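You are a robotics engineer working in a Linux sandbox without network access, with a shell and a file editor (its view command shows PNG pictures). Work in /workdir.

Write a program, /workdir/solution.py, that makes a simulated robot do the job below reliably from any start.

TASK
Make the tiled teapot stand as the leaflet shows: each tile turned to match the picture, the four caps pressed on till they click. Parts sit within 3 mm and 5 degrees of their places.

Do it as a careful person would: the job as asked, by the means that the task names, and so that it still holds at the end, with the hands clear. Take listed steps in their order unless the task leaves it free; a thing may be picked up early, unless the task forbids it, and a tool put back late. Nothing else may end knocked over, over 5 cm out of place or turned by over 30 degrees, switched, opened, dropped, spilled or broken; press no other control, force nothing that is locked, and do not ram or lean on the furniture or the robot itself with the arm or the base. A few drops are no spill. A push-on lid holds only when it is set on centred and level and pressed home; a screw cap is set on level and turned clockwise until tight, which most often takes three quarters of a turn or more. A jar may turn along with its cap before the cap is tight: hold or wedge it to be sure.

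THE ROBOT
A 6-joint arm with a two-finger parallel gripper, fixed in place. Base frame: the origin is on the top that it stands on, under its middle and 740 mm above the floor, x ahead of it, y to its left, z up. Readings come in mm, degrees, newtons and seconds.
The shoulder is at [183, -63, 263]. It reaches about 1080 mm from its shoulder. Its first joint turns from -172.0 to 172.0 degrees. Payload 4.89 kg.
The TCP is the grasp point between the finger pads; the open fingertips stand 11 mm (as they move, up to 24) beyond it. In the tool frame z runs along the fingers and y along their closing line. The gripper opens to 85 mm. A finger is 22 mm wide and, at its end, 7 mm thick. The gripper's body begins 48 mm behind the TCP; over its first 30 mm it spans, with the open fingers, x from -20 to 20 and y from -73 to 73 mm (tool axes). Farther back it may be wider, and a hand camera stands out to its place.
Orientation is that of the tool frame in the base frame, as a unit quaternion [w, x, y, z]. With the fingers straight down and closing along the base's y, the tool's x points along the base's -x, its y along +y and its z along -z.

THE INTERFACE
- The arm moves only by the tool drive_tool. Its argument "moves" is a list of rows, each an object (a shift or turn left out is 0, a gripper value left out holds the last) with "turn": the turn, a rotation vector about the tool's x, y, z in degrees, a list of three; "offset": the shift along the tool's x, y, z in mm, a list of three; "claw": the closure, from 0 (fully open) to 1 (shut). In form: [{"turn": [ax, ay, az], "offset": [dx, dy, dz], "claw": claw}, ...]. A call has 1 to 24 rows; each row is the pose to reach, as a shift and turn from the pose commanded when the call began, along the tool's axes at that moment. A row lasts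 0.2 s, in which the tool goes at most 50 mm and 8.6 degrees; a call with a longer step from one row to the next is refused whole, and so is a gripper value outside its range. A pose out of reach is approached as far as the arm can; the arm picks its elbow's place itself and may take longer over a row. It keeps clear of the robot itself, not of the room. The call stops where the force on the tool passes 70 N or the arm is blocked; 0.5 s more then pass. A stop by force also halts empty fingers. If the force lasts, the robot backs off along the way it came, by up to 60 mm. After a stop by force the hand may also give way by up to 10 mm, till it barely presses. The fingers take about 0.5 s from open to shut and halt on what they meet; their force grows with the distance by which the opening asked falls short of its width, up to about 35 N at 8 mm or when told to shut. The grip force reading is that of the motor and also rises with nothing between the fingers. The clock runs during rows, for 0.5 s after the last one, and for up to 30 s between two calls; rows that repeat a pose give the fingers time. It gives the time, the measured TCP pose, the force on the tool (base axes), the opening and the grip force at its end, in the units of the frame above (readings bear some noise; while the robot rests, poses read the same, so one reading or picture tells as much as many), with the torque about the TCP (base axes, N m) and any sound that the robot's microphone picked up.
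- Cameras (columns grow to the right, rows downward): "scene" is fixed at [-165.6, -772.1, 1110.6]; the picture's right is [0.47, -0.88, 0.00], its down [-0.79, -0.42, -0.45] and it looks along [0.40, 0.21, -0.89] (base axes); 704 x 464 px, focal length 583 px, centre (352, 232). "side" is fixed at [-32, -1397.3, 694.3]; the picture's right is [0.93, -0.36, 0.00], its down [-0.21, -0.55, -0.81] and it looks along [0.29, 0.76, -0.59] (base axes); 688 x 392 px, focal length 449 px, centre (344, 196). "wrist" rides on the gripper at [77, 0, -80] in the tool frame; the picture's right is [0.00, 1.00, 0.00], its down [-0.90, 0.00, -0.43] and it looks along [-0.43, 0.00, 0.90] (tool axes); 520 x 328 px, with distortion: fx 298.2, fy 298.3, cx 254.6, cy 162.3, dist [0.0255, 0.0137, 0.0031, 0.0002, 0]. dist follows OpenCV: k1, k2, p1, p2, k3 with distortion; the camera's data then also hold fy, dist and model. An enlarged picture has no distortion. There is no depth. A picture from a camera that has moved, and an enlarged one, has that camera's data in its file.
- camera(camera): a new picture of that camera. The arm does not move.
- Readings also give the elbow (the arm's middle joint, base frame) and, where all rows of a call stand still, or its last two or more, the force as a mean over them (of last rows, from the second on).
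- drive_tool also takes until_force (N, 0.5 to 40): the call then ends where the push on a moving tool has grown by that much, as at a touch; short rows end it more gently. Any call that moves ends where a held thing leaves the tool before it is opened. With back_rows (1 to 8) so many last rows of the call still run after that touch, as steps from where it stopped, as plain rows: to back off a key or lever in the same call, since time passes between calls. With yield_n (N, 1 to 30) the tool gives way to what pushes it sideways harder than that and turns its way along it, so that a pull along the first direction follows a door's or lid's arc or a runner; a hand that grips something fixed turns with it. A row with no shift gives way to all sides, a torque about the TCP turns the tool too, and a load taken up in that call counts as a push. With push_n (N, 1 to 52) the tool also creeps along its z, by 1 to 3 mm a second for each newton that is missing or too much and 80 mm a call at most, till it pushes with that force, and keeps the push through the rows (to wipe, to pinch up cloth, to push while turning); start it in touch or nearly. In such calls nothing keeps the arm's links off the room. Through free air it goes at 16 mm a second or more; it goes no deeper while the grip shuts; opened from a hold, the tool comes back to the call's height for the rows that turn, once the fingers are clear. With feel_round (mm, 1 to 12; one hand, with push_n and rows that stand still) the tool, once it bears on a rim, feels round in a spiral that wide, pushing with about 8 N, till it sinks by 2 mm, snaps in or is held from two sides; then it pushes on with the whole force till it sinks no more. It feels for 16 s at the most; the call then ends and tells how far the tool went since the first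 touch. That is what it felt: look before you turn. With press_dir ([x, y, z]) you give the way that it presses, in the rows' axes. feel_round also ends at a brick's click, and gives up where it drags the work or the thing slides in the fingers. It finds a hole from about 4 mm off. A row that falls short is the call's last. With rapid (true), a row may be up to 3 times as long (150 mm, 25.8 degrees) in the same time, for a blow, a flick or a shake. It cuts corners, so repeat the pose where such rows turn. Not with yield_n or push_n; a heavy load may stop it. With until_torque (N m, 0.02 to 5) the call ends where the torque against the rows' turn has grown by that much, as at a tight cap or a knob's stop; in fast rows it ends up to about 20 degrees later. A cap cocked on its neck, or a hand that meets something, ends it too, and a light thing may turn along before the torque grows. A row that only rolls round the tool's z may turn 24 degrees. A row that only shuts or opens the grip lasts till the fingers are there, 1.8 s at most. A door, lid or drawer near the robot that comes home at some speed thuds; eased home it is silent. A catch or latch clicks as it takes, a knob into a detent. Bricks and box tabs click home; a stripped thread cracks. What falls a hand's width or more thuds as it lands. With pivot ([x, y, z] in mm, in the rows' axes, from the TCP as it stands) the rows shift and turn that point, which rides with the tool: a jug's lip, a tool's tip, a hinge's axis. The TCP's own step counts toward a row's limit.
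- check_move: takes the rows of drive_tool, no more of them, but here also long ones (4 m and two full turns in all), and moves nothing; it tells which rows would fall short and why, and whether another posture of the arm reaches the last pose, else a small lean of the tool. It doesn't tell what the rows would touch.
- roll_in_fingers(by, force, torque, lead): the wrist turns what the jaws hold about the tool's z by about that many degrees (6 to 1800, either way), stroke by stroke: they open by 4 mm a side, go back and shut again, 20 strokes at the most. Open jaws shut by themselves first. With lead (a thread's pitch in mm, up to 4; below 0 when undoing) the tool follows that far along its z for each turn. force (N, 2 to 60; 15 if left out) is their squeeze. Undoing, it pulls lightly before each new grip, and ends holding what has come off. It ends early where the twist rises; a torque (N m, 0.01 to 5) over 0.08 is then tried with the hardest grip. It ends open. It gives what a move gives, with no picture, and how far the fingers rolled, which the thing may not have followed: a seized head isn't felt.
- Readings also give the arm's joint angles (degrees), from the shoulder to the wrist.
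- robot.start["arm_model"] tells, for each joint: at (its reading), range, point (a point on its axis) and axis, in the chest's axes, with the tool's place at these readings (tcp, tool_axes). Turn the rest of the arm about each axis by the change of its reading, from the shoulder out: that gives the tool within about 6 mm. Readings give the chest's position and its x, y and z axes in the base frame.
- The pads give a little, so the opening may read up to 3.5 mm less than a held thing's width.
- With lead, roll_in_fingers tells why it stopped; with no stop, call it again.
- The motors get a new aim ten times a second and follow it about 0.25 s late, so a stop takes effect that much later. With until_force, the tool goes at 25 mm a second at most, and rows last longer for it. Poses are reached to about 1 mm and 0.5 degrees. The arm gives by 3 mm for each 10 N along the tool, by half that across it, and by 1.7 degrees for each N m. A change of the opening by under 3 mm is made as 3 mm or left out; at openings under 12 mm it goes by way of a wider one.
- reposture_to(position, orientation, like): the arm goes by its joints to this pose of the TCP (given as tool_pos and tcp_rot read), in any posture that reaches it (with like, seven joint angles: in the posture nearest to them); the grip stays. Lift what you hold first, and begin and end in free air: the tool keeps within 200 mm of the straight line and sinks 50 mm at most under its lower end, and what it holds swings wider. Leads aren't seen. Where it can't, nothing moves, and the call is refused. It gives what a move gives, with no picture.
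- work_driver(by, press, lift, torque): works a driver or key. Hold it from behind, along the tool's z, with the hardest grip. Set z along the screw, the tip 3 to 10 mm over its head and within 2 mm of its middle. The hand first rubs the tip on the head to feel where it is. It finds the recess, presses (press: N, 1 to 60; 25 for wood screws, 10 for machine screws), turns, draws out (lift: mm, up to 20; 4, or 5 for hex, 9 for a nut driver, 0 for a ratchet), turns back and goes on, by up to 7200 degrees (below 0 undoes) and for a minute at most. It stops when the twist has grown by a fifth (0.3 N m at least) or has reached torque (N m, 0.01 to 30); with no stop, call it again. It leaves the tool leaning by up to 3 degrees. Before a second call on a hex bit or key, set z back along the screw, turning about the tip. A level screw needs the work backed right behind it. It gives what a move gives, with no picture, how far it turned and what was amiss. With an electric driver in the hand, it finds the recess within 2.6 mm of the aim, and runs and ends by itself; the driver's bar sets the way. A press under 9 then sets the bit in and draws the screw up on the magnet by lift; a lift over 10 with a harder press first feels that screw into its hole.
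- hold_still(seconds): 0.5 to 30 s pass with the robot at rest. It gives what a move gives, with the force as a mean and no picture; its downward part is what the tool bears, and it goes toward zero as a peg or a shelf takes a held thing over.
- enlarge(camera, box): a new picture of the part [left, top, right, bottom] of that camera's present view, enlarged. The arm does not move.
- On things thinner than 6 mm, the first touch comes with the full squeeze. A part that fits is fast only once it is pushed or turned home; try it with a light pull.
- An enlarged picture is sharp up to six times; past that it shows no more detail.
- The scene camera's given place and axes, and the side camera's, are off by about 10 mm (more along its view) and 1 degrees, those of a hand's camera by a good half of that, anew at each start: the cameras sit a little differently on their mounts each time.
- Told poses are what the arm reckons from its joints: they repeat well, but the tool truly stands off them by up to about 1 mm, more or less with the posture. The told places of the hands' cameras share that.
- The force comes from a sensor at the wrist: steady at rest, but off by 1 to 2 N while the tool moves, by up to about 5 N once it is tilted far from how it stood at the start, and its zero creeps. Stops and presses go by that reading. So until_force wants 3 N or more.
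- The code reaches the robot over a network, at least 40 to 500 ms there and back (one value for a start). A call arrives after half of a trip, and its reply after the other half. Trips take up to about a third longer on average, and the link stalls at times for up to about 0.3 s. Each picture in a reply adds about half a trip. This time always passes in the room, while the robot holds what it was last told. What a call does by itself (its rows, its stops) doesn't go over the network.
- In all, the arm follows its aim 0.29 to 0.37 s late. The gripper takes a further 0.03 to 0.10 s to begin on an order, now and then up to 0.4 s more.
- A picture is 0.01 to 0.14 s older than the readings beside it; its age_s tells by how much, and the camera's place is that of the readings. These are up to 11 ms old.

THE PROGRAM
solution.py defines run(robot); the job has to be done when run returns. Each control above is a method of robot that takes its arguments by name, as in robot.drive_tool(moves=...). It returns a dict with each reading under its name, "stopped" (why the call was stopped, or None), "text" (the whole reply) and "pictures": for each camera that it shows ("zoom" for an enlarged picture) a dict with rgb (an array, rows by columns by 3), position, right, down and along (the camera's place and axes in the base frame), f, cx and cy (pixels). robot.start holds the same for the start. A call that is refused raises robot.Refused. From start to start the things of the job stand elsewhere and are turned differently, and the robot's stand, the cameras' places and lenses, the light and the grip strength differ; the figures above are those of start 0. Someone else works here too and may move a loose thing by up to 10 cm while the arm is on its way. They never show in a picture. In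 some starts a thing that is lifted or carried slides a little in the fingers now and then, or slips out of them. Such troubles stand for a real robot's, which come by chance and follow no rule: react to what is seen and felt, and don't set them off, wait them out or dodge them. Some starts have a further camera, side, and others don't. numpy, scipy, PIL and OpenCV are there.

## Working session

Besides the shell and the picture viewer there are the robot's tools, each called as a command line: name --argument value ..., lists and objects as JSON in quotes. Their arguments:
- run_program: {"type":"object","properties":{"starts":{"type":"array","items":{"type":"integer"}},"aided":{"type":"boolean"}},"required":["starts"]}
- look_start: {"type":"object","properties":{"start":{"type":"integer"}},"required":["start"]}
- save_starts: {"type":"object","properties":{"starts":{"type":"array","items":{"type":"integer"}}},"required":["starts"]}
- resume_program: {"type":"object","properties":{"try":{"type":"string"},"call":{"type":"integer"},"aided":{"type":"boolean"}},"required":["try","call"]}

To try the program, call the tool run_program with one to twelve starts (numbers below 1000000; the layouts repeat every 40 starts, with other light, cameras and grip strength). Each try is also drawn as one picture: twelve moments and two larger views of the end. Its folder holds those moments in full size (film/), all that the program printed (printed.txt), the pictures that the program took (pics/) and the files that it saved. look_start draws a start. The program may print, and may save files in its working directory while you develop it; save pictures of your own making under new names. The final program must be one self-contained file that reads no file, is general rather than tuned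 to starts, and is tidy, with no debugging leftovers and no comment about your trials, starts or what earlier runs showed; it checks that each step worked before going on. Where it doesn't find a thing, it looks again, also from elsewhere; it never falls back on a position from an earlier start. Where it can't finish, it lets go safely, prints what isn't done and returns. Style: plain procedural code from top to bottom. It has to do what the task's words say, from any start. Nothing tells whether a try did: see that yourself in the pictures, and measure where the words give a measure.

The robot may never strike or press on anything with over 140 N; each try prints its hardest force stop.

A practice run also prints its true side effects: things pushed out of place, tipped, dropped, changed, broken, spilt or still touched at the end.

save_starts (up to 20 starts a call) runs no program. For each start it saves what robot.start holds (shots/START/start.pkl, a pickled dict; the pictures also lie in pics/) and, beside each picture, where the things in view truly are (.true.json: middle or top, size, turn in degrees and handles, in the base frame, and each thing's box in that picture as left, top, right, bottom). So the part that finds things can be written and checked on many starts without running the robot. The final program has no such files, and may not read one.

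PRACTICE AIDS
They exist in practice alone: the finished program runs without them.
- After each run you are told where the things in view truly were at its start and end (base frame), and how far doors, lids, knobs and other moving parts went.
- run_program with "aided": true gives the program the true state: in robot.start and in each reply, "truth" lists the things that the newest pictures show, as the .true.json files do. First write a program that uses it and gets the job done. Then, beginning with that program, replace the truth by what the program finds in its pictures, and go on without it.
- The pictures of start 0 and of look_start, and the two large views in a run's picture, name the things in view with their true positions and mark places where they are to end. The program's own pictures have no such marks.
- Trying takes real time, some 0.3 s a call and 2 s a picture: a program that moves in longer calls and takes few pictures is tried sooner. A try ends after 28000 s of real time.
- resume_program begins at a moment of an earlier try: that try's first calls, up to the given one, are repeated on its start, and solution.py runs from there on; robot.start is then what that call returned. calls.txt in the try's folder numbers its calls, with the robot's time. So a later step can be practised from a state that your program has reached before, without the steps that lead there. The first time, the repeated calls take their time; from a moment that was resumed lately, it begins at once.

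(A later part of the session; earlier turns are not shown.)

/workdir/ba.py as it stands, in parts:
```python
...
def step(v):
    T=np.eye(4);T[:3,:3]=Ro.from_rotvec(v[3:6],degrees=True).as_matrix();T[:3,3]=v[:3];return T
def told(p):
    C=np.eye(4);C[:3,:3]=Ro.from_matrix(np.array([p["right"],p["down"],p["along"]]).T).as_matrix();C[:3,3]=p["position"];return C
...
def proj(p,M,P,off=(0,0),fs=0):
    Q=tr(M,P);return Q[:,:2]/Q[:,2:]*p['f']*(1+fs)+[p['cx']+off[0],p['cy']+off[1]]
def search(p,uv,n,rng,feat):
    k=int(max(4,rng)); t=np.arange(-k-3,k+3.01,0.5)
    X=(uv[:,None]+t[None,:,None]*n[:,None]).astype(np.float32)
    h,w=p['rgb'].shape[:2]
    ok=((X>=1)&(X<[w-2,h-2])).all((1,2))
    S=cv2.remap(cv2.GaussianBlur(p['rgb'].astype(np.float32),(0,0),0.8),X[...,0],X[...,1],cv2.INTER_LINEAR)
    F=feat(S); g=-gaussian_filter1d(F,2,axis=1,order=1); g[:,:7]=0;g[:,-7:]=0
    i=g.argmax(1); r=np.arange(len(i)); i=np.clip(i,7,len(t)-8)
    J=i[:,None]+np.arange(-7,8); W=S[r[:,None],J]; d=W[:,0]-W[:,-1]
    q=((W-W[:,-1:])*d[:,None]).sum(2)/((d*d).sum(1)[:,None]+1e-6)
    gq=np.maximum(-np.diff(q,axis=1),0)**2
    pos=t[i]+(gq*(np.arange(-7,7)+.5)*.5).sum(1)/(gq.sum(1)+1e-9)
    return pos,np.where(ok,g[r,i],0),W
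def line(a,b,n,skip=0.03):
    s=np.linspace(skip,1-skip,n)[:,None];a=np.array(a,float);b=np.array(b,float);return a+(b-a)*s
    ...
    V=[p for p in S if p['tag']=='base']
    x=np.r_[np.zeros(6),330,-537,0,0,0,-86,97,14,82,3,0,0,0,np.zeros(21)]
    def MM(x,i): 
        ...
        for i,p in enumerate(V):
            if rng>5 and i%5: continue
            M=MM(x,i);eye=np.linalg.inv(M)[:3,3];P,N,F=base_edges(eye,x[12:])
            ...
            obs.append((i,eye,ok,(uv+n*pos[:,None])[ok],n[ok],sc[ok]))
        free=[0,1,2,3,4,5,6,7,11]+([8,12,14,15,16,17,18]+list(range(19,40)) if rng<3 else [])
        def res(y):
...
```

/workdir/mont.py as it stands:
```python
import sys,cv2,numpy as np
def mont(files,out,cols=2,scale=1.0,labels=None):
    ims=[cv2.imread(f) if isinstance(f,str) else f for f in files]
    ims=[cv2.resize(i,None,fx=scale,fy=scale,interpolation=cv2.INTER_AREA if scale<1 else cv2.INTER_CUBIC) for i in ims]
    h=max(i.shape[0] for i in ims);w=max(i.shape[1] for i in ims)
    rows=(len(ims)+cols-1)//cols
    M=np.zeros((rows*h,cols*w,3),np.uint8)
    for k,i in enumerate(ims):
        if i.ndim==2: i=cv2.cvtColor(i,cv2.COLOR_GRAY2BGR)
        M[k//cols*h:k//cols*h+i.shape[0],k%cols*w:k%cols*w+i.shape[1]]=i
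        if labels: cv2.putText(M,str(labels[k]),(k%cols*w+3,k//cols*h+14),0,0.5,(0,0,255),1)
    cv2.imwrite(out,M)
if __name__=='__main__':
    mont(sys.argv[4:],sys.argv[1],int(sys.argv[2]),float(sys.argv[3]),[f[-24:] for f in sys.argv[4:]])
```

View /workdir/tmp/a.png

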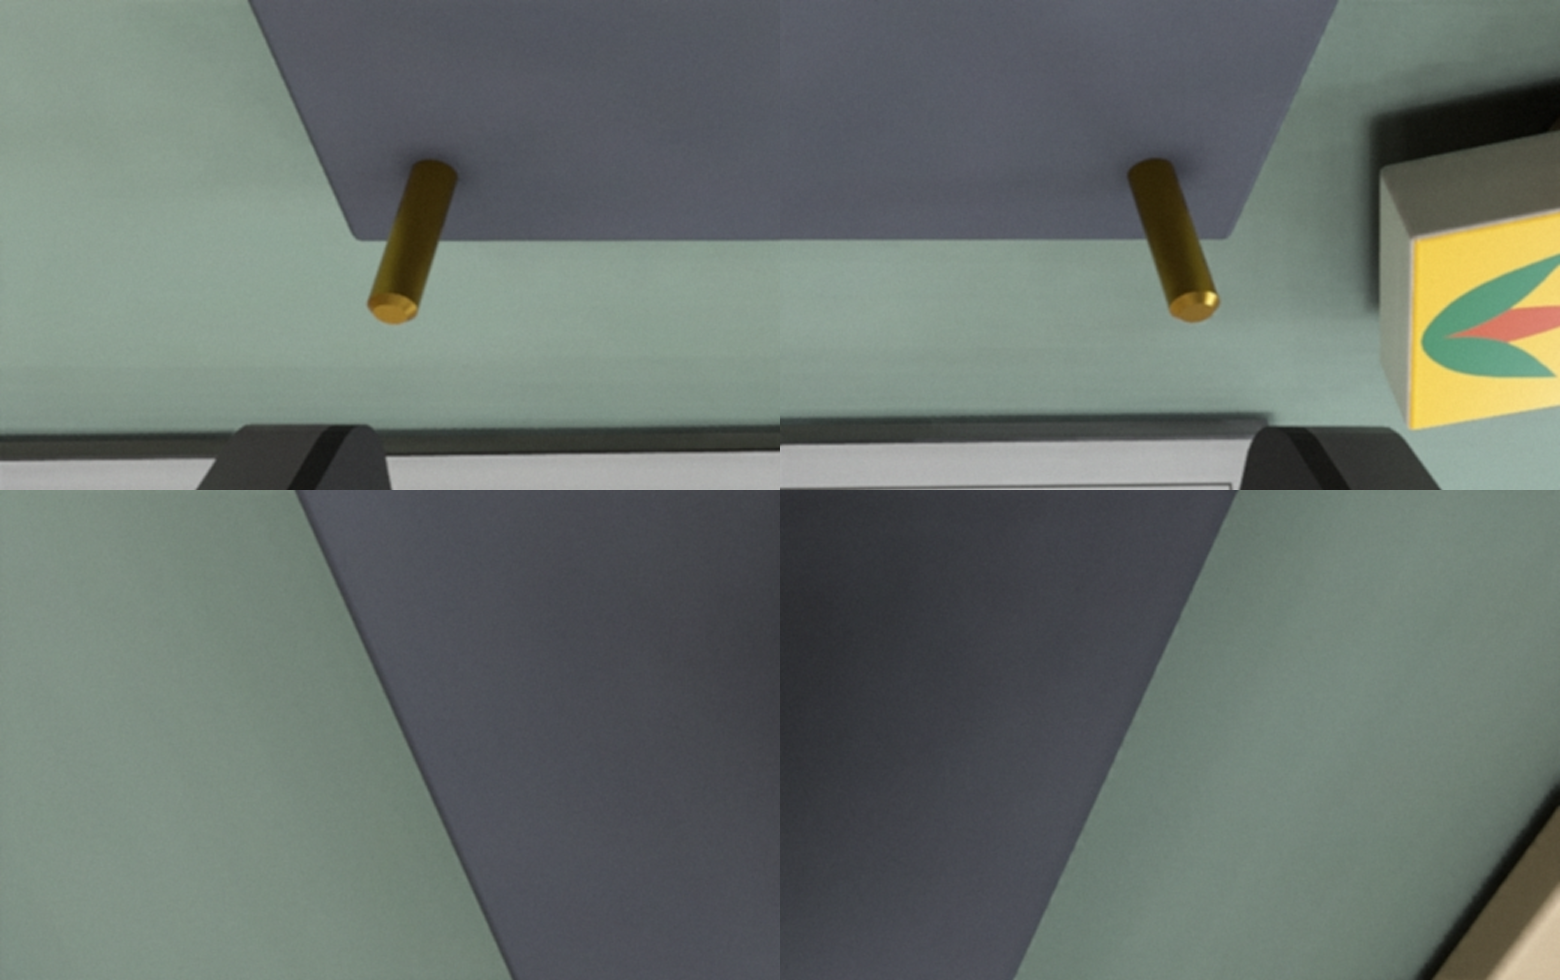

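```bash
cd /workdir; sed -i 's/W=S\[r\[:,None\],J\]; d=/W=S[r[:,None],J]**2.2; d=/; s/cv2.GaussianBlur(p\[.rgb.\].astype(np.float32),(0,0),0.8)/cv2.GaussianBlur(p["rgb"].astype(np.float32)**2.2,(0,0),0.8)**(1\/2.2)/; s/\[8,12,14,15,16,17,18\]/[8,14,15,16,17]/; s/if rng>5 and i%5: continue/if (rng>5)==bool(i%5): continue/' ba.py; python3 ba.py | tail -9
cat > rect.py <<'E'
from ba import *
S=pickle.load(open('runs/006_start16/shots.pkl','rb'))
x=np.load('tmp/cal16.npy');CAL=step(x[:6])
def rectify(p,T,hx,hy,s):
    X,Y=np.meshgrid((np.arange(2*hx*s)+.5)/s-hx,hy-(np.arange(2*hy*s)+.5)/s)
    uv=proj(p,np.linalg.inv(told(p)@CAL)@T,np.c_[X.ravel(),Y.ravel(),0*X.ravel()],(-.5,-.5)).reshape(*X.shape,2).astype(np.float32)
    return cv2.remap(p['rgb'],uv[...,0],uv[...,1],cv2.INTER_CUBIC)
if __name__=='__main__':
  ims=[]
  for name,c,yaw in (('flower',(346,-330),-75),('border',(309,-135),87),('corner',(310,-260),88)):
    for p in S:
        if p['tag']==name: ims.append(rectify(p,step([*c,22,0,0,yaw]),28,28,9)[:,:,::-1].copy())
  mont(ims,'tmp/a.png',4)
E
python3 rect.py
```

```text
0.6 1380 0.026 [  -2.153    0.401    1.54     0.075    0.174   -0.106  329.801 -536.566   -0.489    0.       0.     -85.681   97.      14.      82.115    2.938   -0.11
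   -1.432    0.   ] 0.0
[[-0.029  0.188  0.067]
 [ 0.102 -0.123 -0.085]
 [-0.032 -0.081  0.159]
 [ 0.024 -0.028  0.003]
 [-0.167  0.052  0.03 ]
 [-0.013 -0.093 -0.231]
 [ 0.108  0.099  0.035]]
```

View /workdir/tmp/a.png

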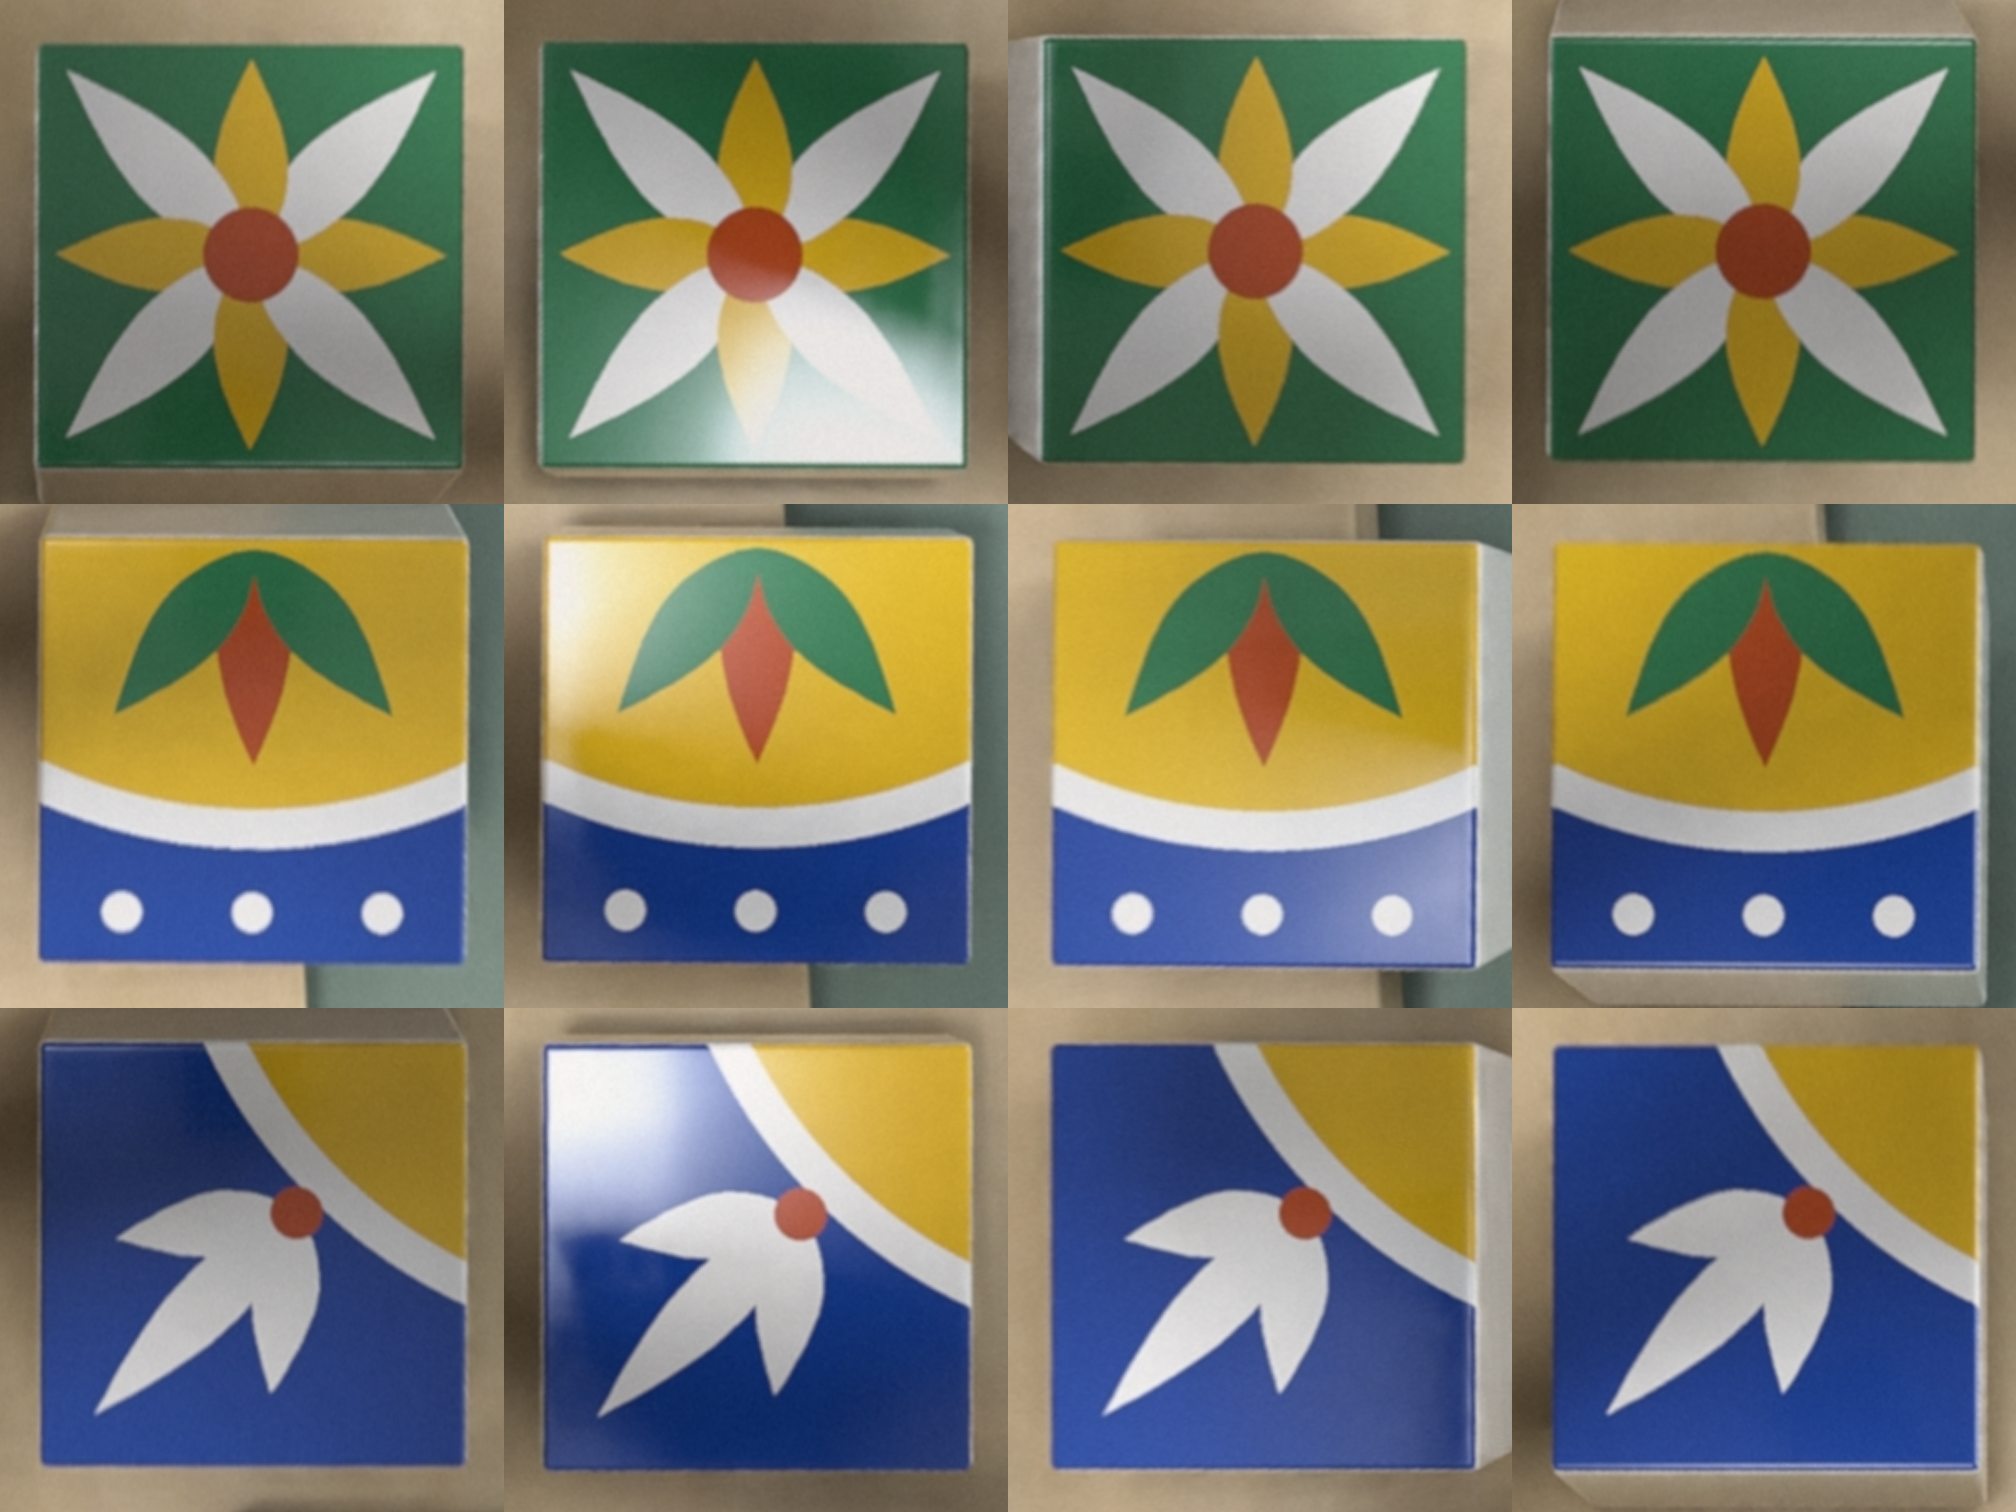

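```bash
cd /workdir; sed -i 's/\[8,14,15,16,17\]/[8,14,15]/; s/97,14,82,3,0,0,0,np/97,14,82,3,-.5,-.5,0,np/' ba.py; python3 ba.py | tail -9 | head -2
cat > tilefit.py <<'E'
from rect import *
COL=dict(g=(45,115,65),y=(215,175,40),w=(215,215,215),r=(180,70,40),b=(35,65,150))
def disc(x,y,r):
    a=np.linspace(0,2*np.pi,24 if r<10 else 400,endpoint=False);return np.c_[x+r*np.cos(a),y+r*np.sin(a)]
def petal(x0,y0,x1,y1,h,p,q):
    t=np.linspace(0,1,36);d=np.array([x1-x0,y1-y0]);n=np.array([d[1],-d[0]])/np.linalg.norm(d)
    w=h*np.abs(np.sin(np.pi*t**p))**q;m=[x0,y0]+t[:,None]*d
    return np.r_[(m+w[:,None]*n)[:-1],(m-w[:,None]*n)[:0:-1]]
def shapes(k,d):
    p,q=d[:2];d=d[2:]
    if k=='flower':
        return 'g',[('y',petal(*(d[0]*np.array(u)),*(d[1]*np.array(u)),d[2],p,q)) for u in((1,0),(0,1),(-1,0),(0,-1))]+[('w',petal(*(d[3]*np.array(u)),*(d[4]*np.array(u)),d[5],p,q)) for u in((1,1),(-1,1),(-1,-1),(1,-1))]+[('r',disc(0,0,d[6]))]
    if k=='border':
        return 'b',[('w',disc(-d[0],0,d[1])),('y',disc(-d[0],0,d[2])),('r',petal(d[3],0,d[4],0,d[5],p,q))]+[('g',petal(d[6],0,d[7],s*d[8],d[9],p,q)) for s in(1,-1)]+[('w',disc(d[10],s*d[11],d[12])) for s in(-1,0,1)]
    return 'b',[('w',disc(-d[0],-d[0],d[1])),('y',disc(-d[0],-d[0],d[2])),('w',petal(d[3],d[3],d[4],d[4],d[5],p,q)),('w',petal(d[6],d[6],d[7],d[8],d[9],p,q)),('w',petal(d[6],d[6],d[8],d[7],d[9],p,q)),('r',disc(d[10],d[10],d[11]))]
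D=dict(flower=[.75,1,2,22,4,1,20.8,4.8,5.3],border=[.75,1,48,58.5,54,-20,1,4,-23,-4.5,15.4,4,17.4,14.5,2.3],corner=[.75,1,48,58.5,54,-5,17.5,4.5,-5,15.2,-2.4,3.8,-5,2.9])
def tex(k,d):
    bg,sh=shapes(k,d);T=np.zeros((1000,1000,3),np.uint8);T[:]=COL[bg]
    for c,P in sh: cv2.fillPoly(T,[np.round((P*20+499.5)*16).astype(np.int32)],COL[c],shift=4)
    return T
def pts(k,d):
    sh=shapes(k,d)[1];P=np.vstack([s[1] for s in sh]);t=np.vstack([np.roll(s[1],-1,0)-np.roll(s[1],1,0) for s in sh])
    n=np.c_[t[:,1],-t[:,0]]/np.linalg.norm(t,axis=1)[:,None];return np.c_[P,0*P[:,0]],np.c_[n,0*n[:,0]]
def outl(eye,H,r):
    P=[];N=[];far=[]
    for k in range(4):
        R=Ro.from_euler('z',90*k,degrees=True).as_matrix()
        L=line([H-r,-23,-r],[H-r,23,-r],40)@R.T; n=np.cross(R[:,1],eye-L);n/=np.linalg.norm(n,axis=1)[:,None]
        if (R.T@eye)[0]<23: P.append(L+r*n);N.append(n)
    return np.vstack(P),np.vstack(N)
ims=[]
for k,c,yaw in (('flower',(346,-330),-75),('border',(309,-135),87-90),('corner',(310,-260),88+180)):
    V=[p for p in S if p['tag']==k]
    y=np.r_[c,22,0,0,yaw,np.zeros(12),23.75,.5,D[k]]
    def MM(y,i):
        C=told(V[i]);C[:3,3]+=y[6+3*i:9+3*i];return np.linalg.inv(C@CAL)@step(y[:6])
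    for rng in(1.5,1,.6,.4):
        T=tex(k,y[20:]).astype(float);look=lambda Q:T[np.clip(Q[:,1]*20+500,0,999).astype(int),np.clip(Q[:,0]*20+500,0,999).astype(int)]
        P0,N0=pts(k,y[20:]);w=look(P0-.25*N0)-look(P0+.25*N0)
        keep=(abs(w).sum(1)>0)&(w==look(P0-.9*N0)-look(P0+.9*N0)).all(1)&(abs(P0).max(1)<22.4);obs=[]
        for i,p in enumerate(V):
            M=MM(y,i);eye=np.linalg.inv(M)[:3,3];P1,N1=outl(eye,*y[18:20]);w1=look(P1*.98);w1-=w1.mean(1,keepdims=True)
            P=np.r_[P0[keep],P1];N=np.r_[N0[keep],N1];W=np.r_[w[keep],w1];W/=np.linalg.norm(W,axis=1)[:,None]+1e-9
            uv=proj(p,M,P,(-.5,-.5));t=proj(p,M,P+.1*np.cross([0,0,1],N),(-.5,-.5))-uv;n=np.c_[-t[:,1],t[:,0]];n/=np.linalg.norm(n,axis=1)[:,None]
            sc=((proj(p,M,P+.1*N,(-.5,-.5))-uv)*n).sum(1)*10;assert sc.min()>0
            pos,g,_=search(p,uv,n,rng*np.median(sc),lambda S_:(S_*W[:,None]).sum(2));ok=g>2
            obs.append((eye,ok,(uv+n*pos[:,None])[ok],n[ok],sc[ok]))
        def res(z):
            P0=pts(k,z[20:])[0][keep]
            return np.concatenate([((proj(V[i],MM(z,i),np.r_[P0,outl(eye,*z[18:20])[0]][ok],(-.5,-.5))-q)*n).sum(1)/sc for i,(eye,ok,q,n,sc) in enumerate(obs)]+[z[6:18]*.3,z[3:5]*100])
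        r=least_squares(res,y,loss='soft_l1',f_scale=rng/8,x_scale='jac',max_nfev=30);y=r.x
    print(k,np.percentile(abs(r.fun),[50,90]),y[:6],y[6:18],'H,r',y[18:20],'\n',y[20:].round(2).tolist())
ims=[]
for tag,c,z in(('rail0',(263,-837),16),('rail0',(263,-837),23),('rail180',(372,-839),23)):
    for j,p in enumerate([p for p in S if p['tag']==tag]):
        if j in(1,2,4,5): ims.append(rectify(p,step([*c,z,0,0,89])@step([78*(-1 if j%3==1 else 1),0,0,0,0,0]),16,12,15)[:,:,::-1].copy())
mont(ims,'tmp/a.png',4)
E
python3 tilefit.py
```

```text
0.6 1380 0.027 [  -2.177    0.54     1.564    0.063    0.164   -0.105  329.804 -536.563   -0.507    0.       0.     -85.678   97.      14.      82.098    2.939   -0.5
   -0.5      0.   ] 0.0
flower [0.028 0.087] [ 345.855 -329.963   21.858   -0.       0.     -75.217] [-0.073  0.064 -0.011  0.014  0.033 -0.154 -0.033 -0.142  0.087  0.099  0.016  0.049] H,r [23.635  0.261] 
 [0.77, 0.92, 1.08, 21.49, 4.0, 0.74, 20.19, 4.1, 5.32]
border [0.02  0.092] [ 308.766 -134.899   21.978    0.       0.      -3.427] [-0.062 -0.008 -0.015  0.143  0.022  0.016 -0.043 -0.     0.162 -0.008 -0.014 -0.163] H,r [23.734  0.532] 
 [0.81, 0.97, 47.92, 58.61, 54.3, -21.2, 1.41, 3.94, -22.57, -4.23, 15.41, 4.11, 17.81, 14.47, 2.2]
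corner [0.024 0.087] [ 309.699 -259.819   22.368    0.      -0.     267.953] [-0.015  0.051  0.276 -0.141  0.056 -0.113  0.1   -0.038  0.043  0.037 -0.069 -0.108] H,r [23.653  0.45 ] 
 [0.81, 0.93, 48.02, 58.75, 54.45, -4.83, 17.34, 3.64, -4.71, 15.01, -2.02, 3.59, -4.79, 2.92]/workdir/tilefit.py:7: RuntimeWarning: divide by zero encountered in power
  w=h*np.abs(np.sin(np.pi*t**p))**q;m=[x0,y0]+t[:,None]*d
/workdir/tilefit.py:8: RuntimeWarning: invalid value encountered in multiply
  return np.r_[(m+w[:,None]*n)[:-1],(m-w[:,None]*n)[:0:-1]]
/workdir/tilefit.py:23: RuntimeWarning: invalid value encountered in divide
  n=np.c_[t[:,1],-t[:,0]]/np.linalg.norm(t,axis=1)[:,None];return np.c_[P,0*P[:,0]],np.c_[n,0*n[:,0]]
/workdir/tilefit.py:23: RuntimeWarning: invalid value encountered in multiply
  n=np.c_[t[:,1],-t[:,0]]/np.linalg.norm(t,axis=1)[:,None];return np.c_[P,0*P[:,0]],np.c_[n,0*n[:,0]]
```

View /workdir/tmp/a.png

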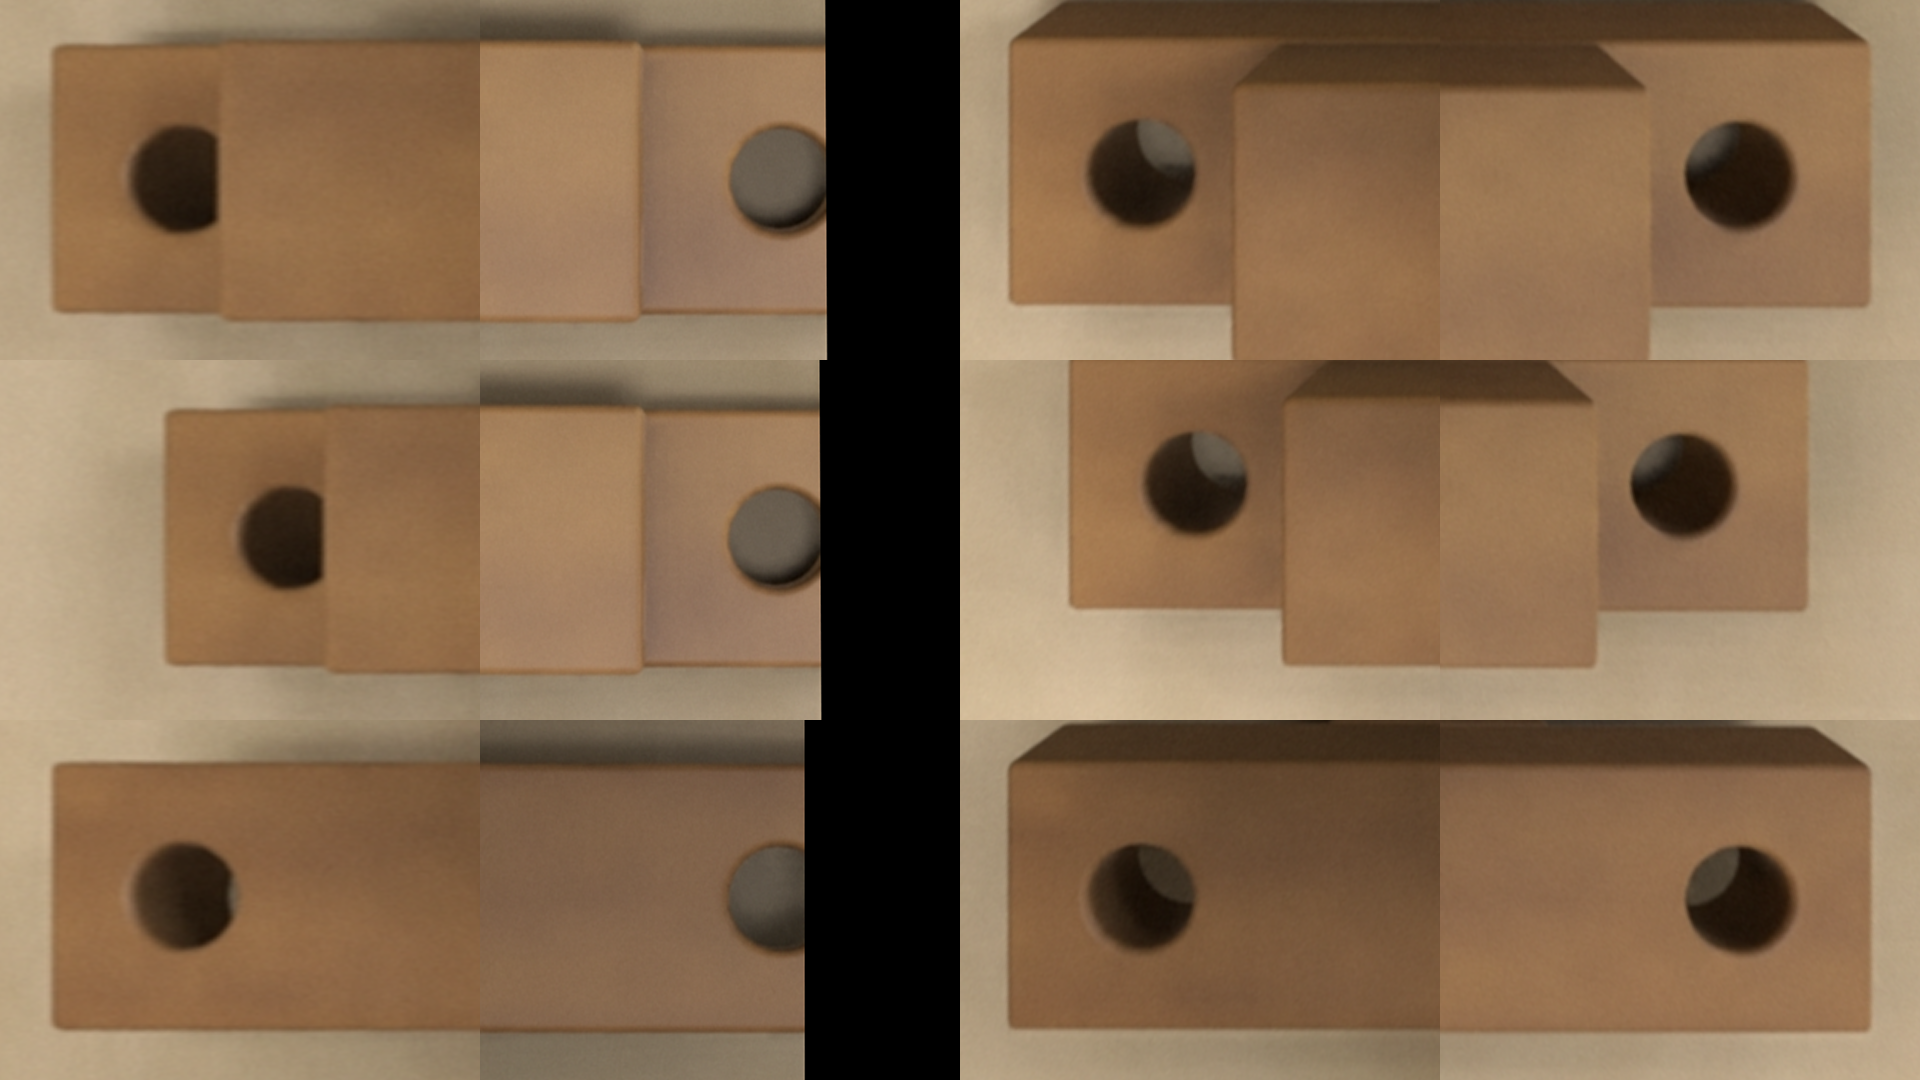

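```bash
cd /workdir; cat > t1.py <<'E'
from rect import *
X=np.mean([np.linalg.inv(p['T'])@told(p) for p in S],0);X[:3,:3]=Ro.from_matrix(X[:3,:3]).as_matrix();print(X)
last=None;A=[]
for p in S:
    if last is not None and np.allclose(last,p['cmd']): continue
    last=p['cmd'];T=told(p)@np.linalg.inv(X)
    A.append(np.r_[T[:3,3]-p['T'][:3,3],Ro.from_matrix(T[:3,:3]@p['T'][:3,:3].T).as_rotvec(degrees=True)])
    print(p['tag'],(T[:3,3]-last[:3,3]).round(2),Ro.from_matrix(T[:3,:3]@last[:3,:3].T).as_rotvec(degrees=True).round(2),Ro.from_matrix(last[:3,:3].T@T[:3,:3]).as_rotvec(degrees=True).round(2))
print(np.std(A,0))
mont([S[i]['rgb'][:,:,::-1].copy() for i in (0,3)],'tmp/a.png',2,2)
E
python3 t1.py
```

```text
[[ -0.     -0.903  -0.43   76.073]
 [  1.     -0.      0.     -0.164]
 [ -0.     -0.43    0.903 -77.863]
 [  0.      0.      0.      1.   ]]
leaf [0.26 0.45 0.23] [ 0.02  0.08 -0.03] [-0.02  0.08  0.03]
leaf [ 0.06 -0.11 -0.07] [0.02 0.08 0.  ] [-0.02  0.08 -0.  ]
leaf [-0.11  0.14  0.15] [-0.01 -0.01  0.  ] [ 0.01 -0.01 -0.  ]
leaf [0.24 0.78 0.3 ] [ 0.02 -0.32 -0.  ] [-0.02 -0.32  0.01]
leaf [0.99 0.77 0.06] [ 0.09 -0.36 -0.24] [ 0.04 -0.36  0.26]
base [0.76 0.24 0.53] [ 0.07 -0.22  0.13] [-0.05 -0.22 -0.13]
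base [0.44 0.93 0.44] [-0.02 -0.41  0.1 ] [ 0.08 -0.41 -0.07]
base [1.04 0.87 0.28] [ 0.14 -0.13  0.2 ] [-0.19 -0.13 -0.15]
base [ 0.59  0.48 -0.01] [ 0.01 -0.16  0.13] [ 0.   -0.19 -0.07]
base [0.75 0.52 0.25] [ 0.08 -0.2  -0.15] [-0.21  0.07  0.15]
base [0.6  0.64 0.2 ] [-0.12 -0.04  0.25] [-0.12  0.03 -0.25]
base [0.3  0.27 0.67] [0.1  0.06 0.01] [0.06 0.1  0.02]
flower [1.08 0.76 0.65] [-0.08  0.07 -0.  ] [0.08 0.07 0.  ]
flower [1.13 0.89 0.62] [-0.29 -0.05 -0.07] [ 0.24 -0.05  0.19]
flower [0.62 0.83 0.45] [ 0.22 -0.42  0.22] [-0.42  0.22 -0.22]
flower [0.49 0.92 0.37] [ 0.   -0.3   0.25] [-0.1   0.28 -0.25]
border [0.56 1.08 0.82] [-0.07 -0.29 -0.06] [ 0.07 -0.29  0.06]
border [0.84 0.8  1.23] [ 0.03 -0.39 -0.18] [-0.1  -0.39  0.15]
border [1.05 0.76 0.32] [ 0.24 -0.25  0.18] [-0.25  0.24 -0.18]
border [0.63 0.93 0.55] [ 0.02 -0.07 -0.06] [-0.    0.07  0.06]
corner [ 1.4   0.94 -0.05] [ 0.21 -0.31 -0.08] [-0.21 -0.31  0.08]
corner [1.23 0.67 0.86] [ 0.06 -0.27 -0.16] [-0.13 -0.27  0.12]
corner [0.92 0.8  0.78] [ 0.2  -0.09 -0.13] [-0.09  0.2   0.13]
corner [0.84 0.76 0.84] [-0.04 -0.17  0.09] [-0.1   0.15 -0.09]
rail0 [ 0.51  1.77 -0.29] [ 0.1  -0.    0.13] [ 0.    0.1  -0.13]
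rail0 [ 0.66  0.64 -0.57] [ 0.18  0.   -0.1 ] [-0.18  0.    0.1 ]
rail0 [0.52 0.98 0.02] [0.04 0.04 0.04] [-0.05  0.04 -0.02]
rail0 [0.52 0.98 0.21] [-0.08  0.02  0.16] [-0.06 -0.06 -0.16]
rail180 [0.88 0.63 0.05] [ 0.14  0.01 -0.11] [0.01 0.14 0.11]
rail180 [1.23 0.57 0.4 ] [ 0.08 -0.12 -0.13] [-0.08 -0.12  0.13]
rail180 [0.51 0.88 0.19] [ 0.1  -0.12 -0.1 ] [-0.05 -0.11  0.13]
rail180 [ 1.03  0.85 -0.05] [-0.23 -0.2   0.01] [-0.3   0.07 -0.01]
cap [ 0.68  1.53 -0.15] [ 0.15 -0.33 -0.02] [-0.33  0.15  0.02]
cap [ 0.79  0.93 -0.45] [ 0.19 -0.08 -0.3 ] [-0.19 -0.08  0.3 ]
cap [ 1.4   1.03 -0.28] [ 0.09 -0.17  0.23] [-0.2  -0.17 -0.15]
cap [ 0.85  0.6  -0.5 ] [ 0.25  0.02 -0.19] [-0.04  0.02  0.31]
[0.183 0.163 0.184 0.041 0.046 0.056]
```

View /workdir/tmp/a.png

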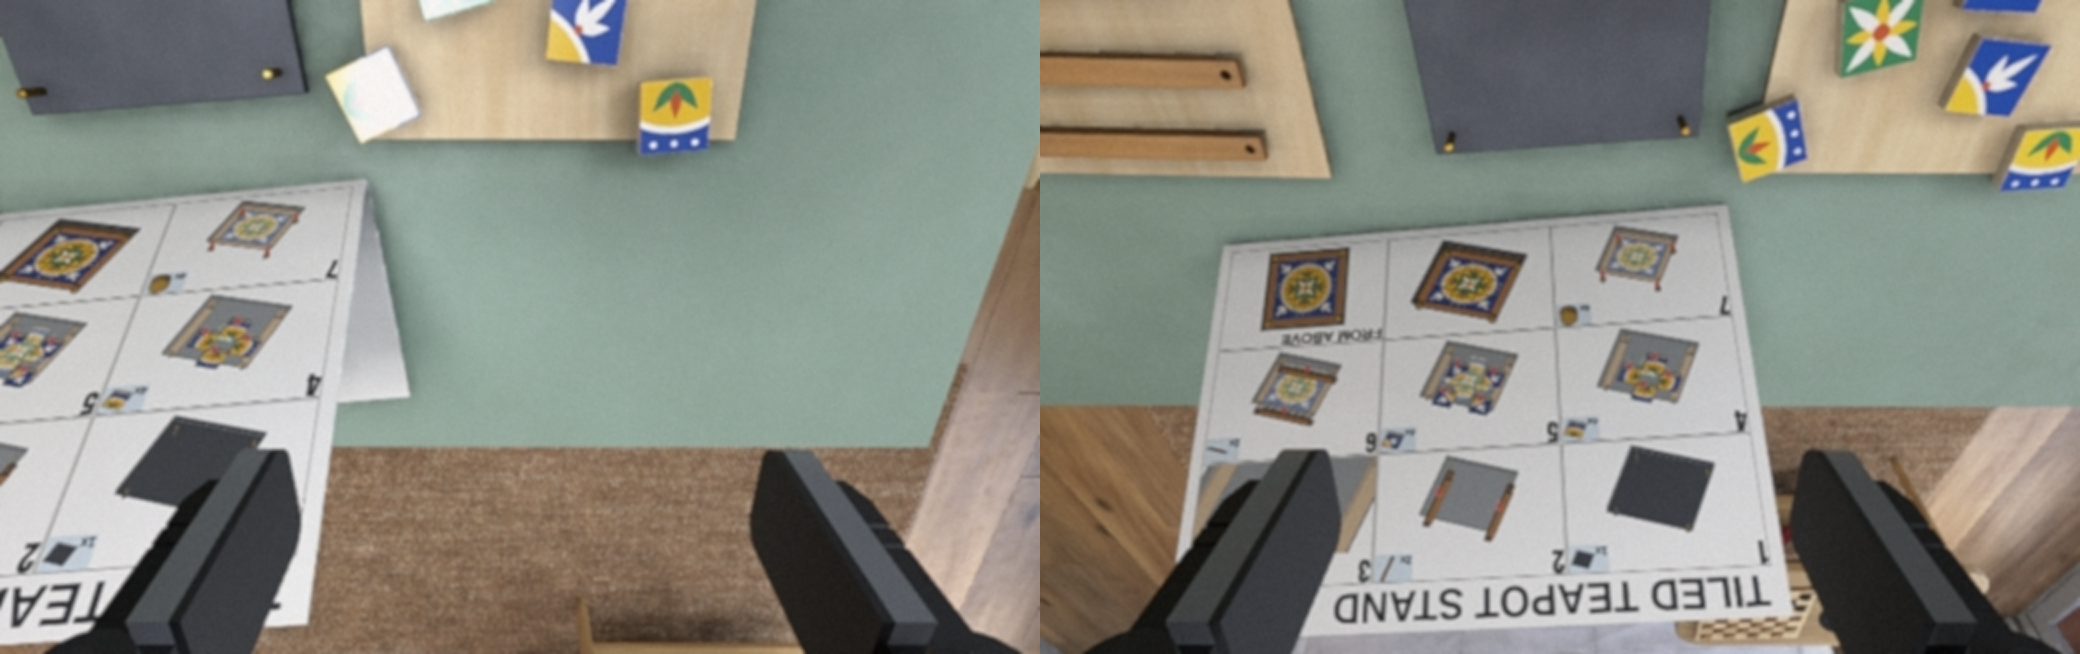

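```bash
cd /workdir; cat > t1.py <<'E'
from rect import *
def ray(i,u,v):
    p=S[i];C=told(p)@CAL;d=C[:3,:3]@[(u/2-p['cx'])/p['f'],(v/2-p['cy'])/p['f'],1];return C[:3,3],d/np.linalg.norm(d)
def ground(i,u,v): o,d=ray(i,u,v);return o-d*o[2]/d[2]
def tri(*R):
    A=sum(np.eye(3)-np.outer(d,d) for o,d in R);b=sum((np.eye(3)-np.outer(d,d))@o for o,d in R);return np.linalg.solve(A,b)
a=ground(3,1727-1040,205);b=ground(3,1224-1040,244);print(a,b,np.linalg.norm(a-b),ground(0,366,181),ground(0,409,396))
t=tri(ray(0,307,625),ray(3,1793-1040,614));print(t,t-a,np.linalg.norm(t-a))
# the post, from the start pictures
for s in (3,17,6):
    d=pickle.load(open(f'shots/{s}/start.pkl','rb'));p=d['pictures']['scene'];C=told(p)
    for uv in {3:[(612,205),(692,10)],17:[(124,409),(10,425)],6:[(128,170),(65,20)]}[s]:
        dd=C[:3,:3]@[(uv[0]-p['cx'])/p['f'],(uv[1]-p['cy'])/p['f'],1];print(s,C[:3,3]+dd*(100-C[2,3])/dd[2])
E
python3 t1.py; python3 mont.py tmp/a.png 3 1 shots/{1,3,5,8,15,17}/pics/000_side.png
```

```text
[ 482.461 -397.056    0.   ] [ 520.93 -819.7    -0.  ] 424.39114417674676 [ 481.464 -400.161    0.   ] [ 671.737 -381.637    0.   ]
[ 630.524 -384.223  263.702] [148.063  12.833 263.702] 302.6982162063642
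3 [-122.738 -153.031  100.   ]
3 [-1421.368  -481.734   100.   ]
17 [-137.734 -159.491  100.   ]
17 [-345.666 -160.359  100.   ]
6 [-102.57  -132.373  100.   ]
6 [-184.062 1525.764  100.   ]
```

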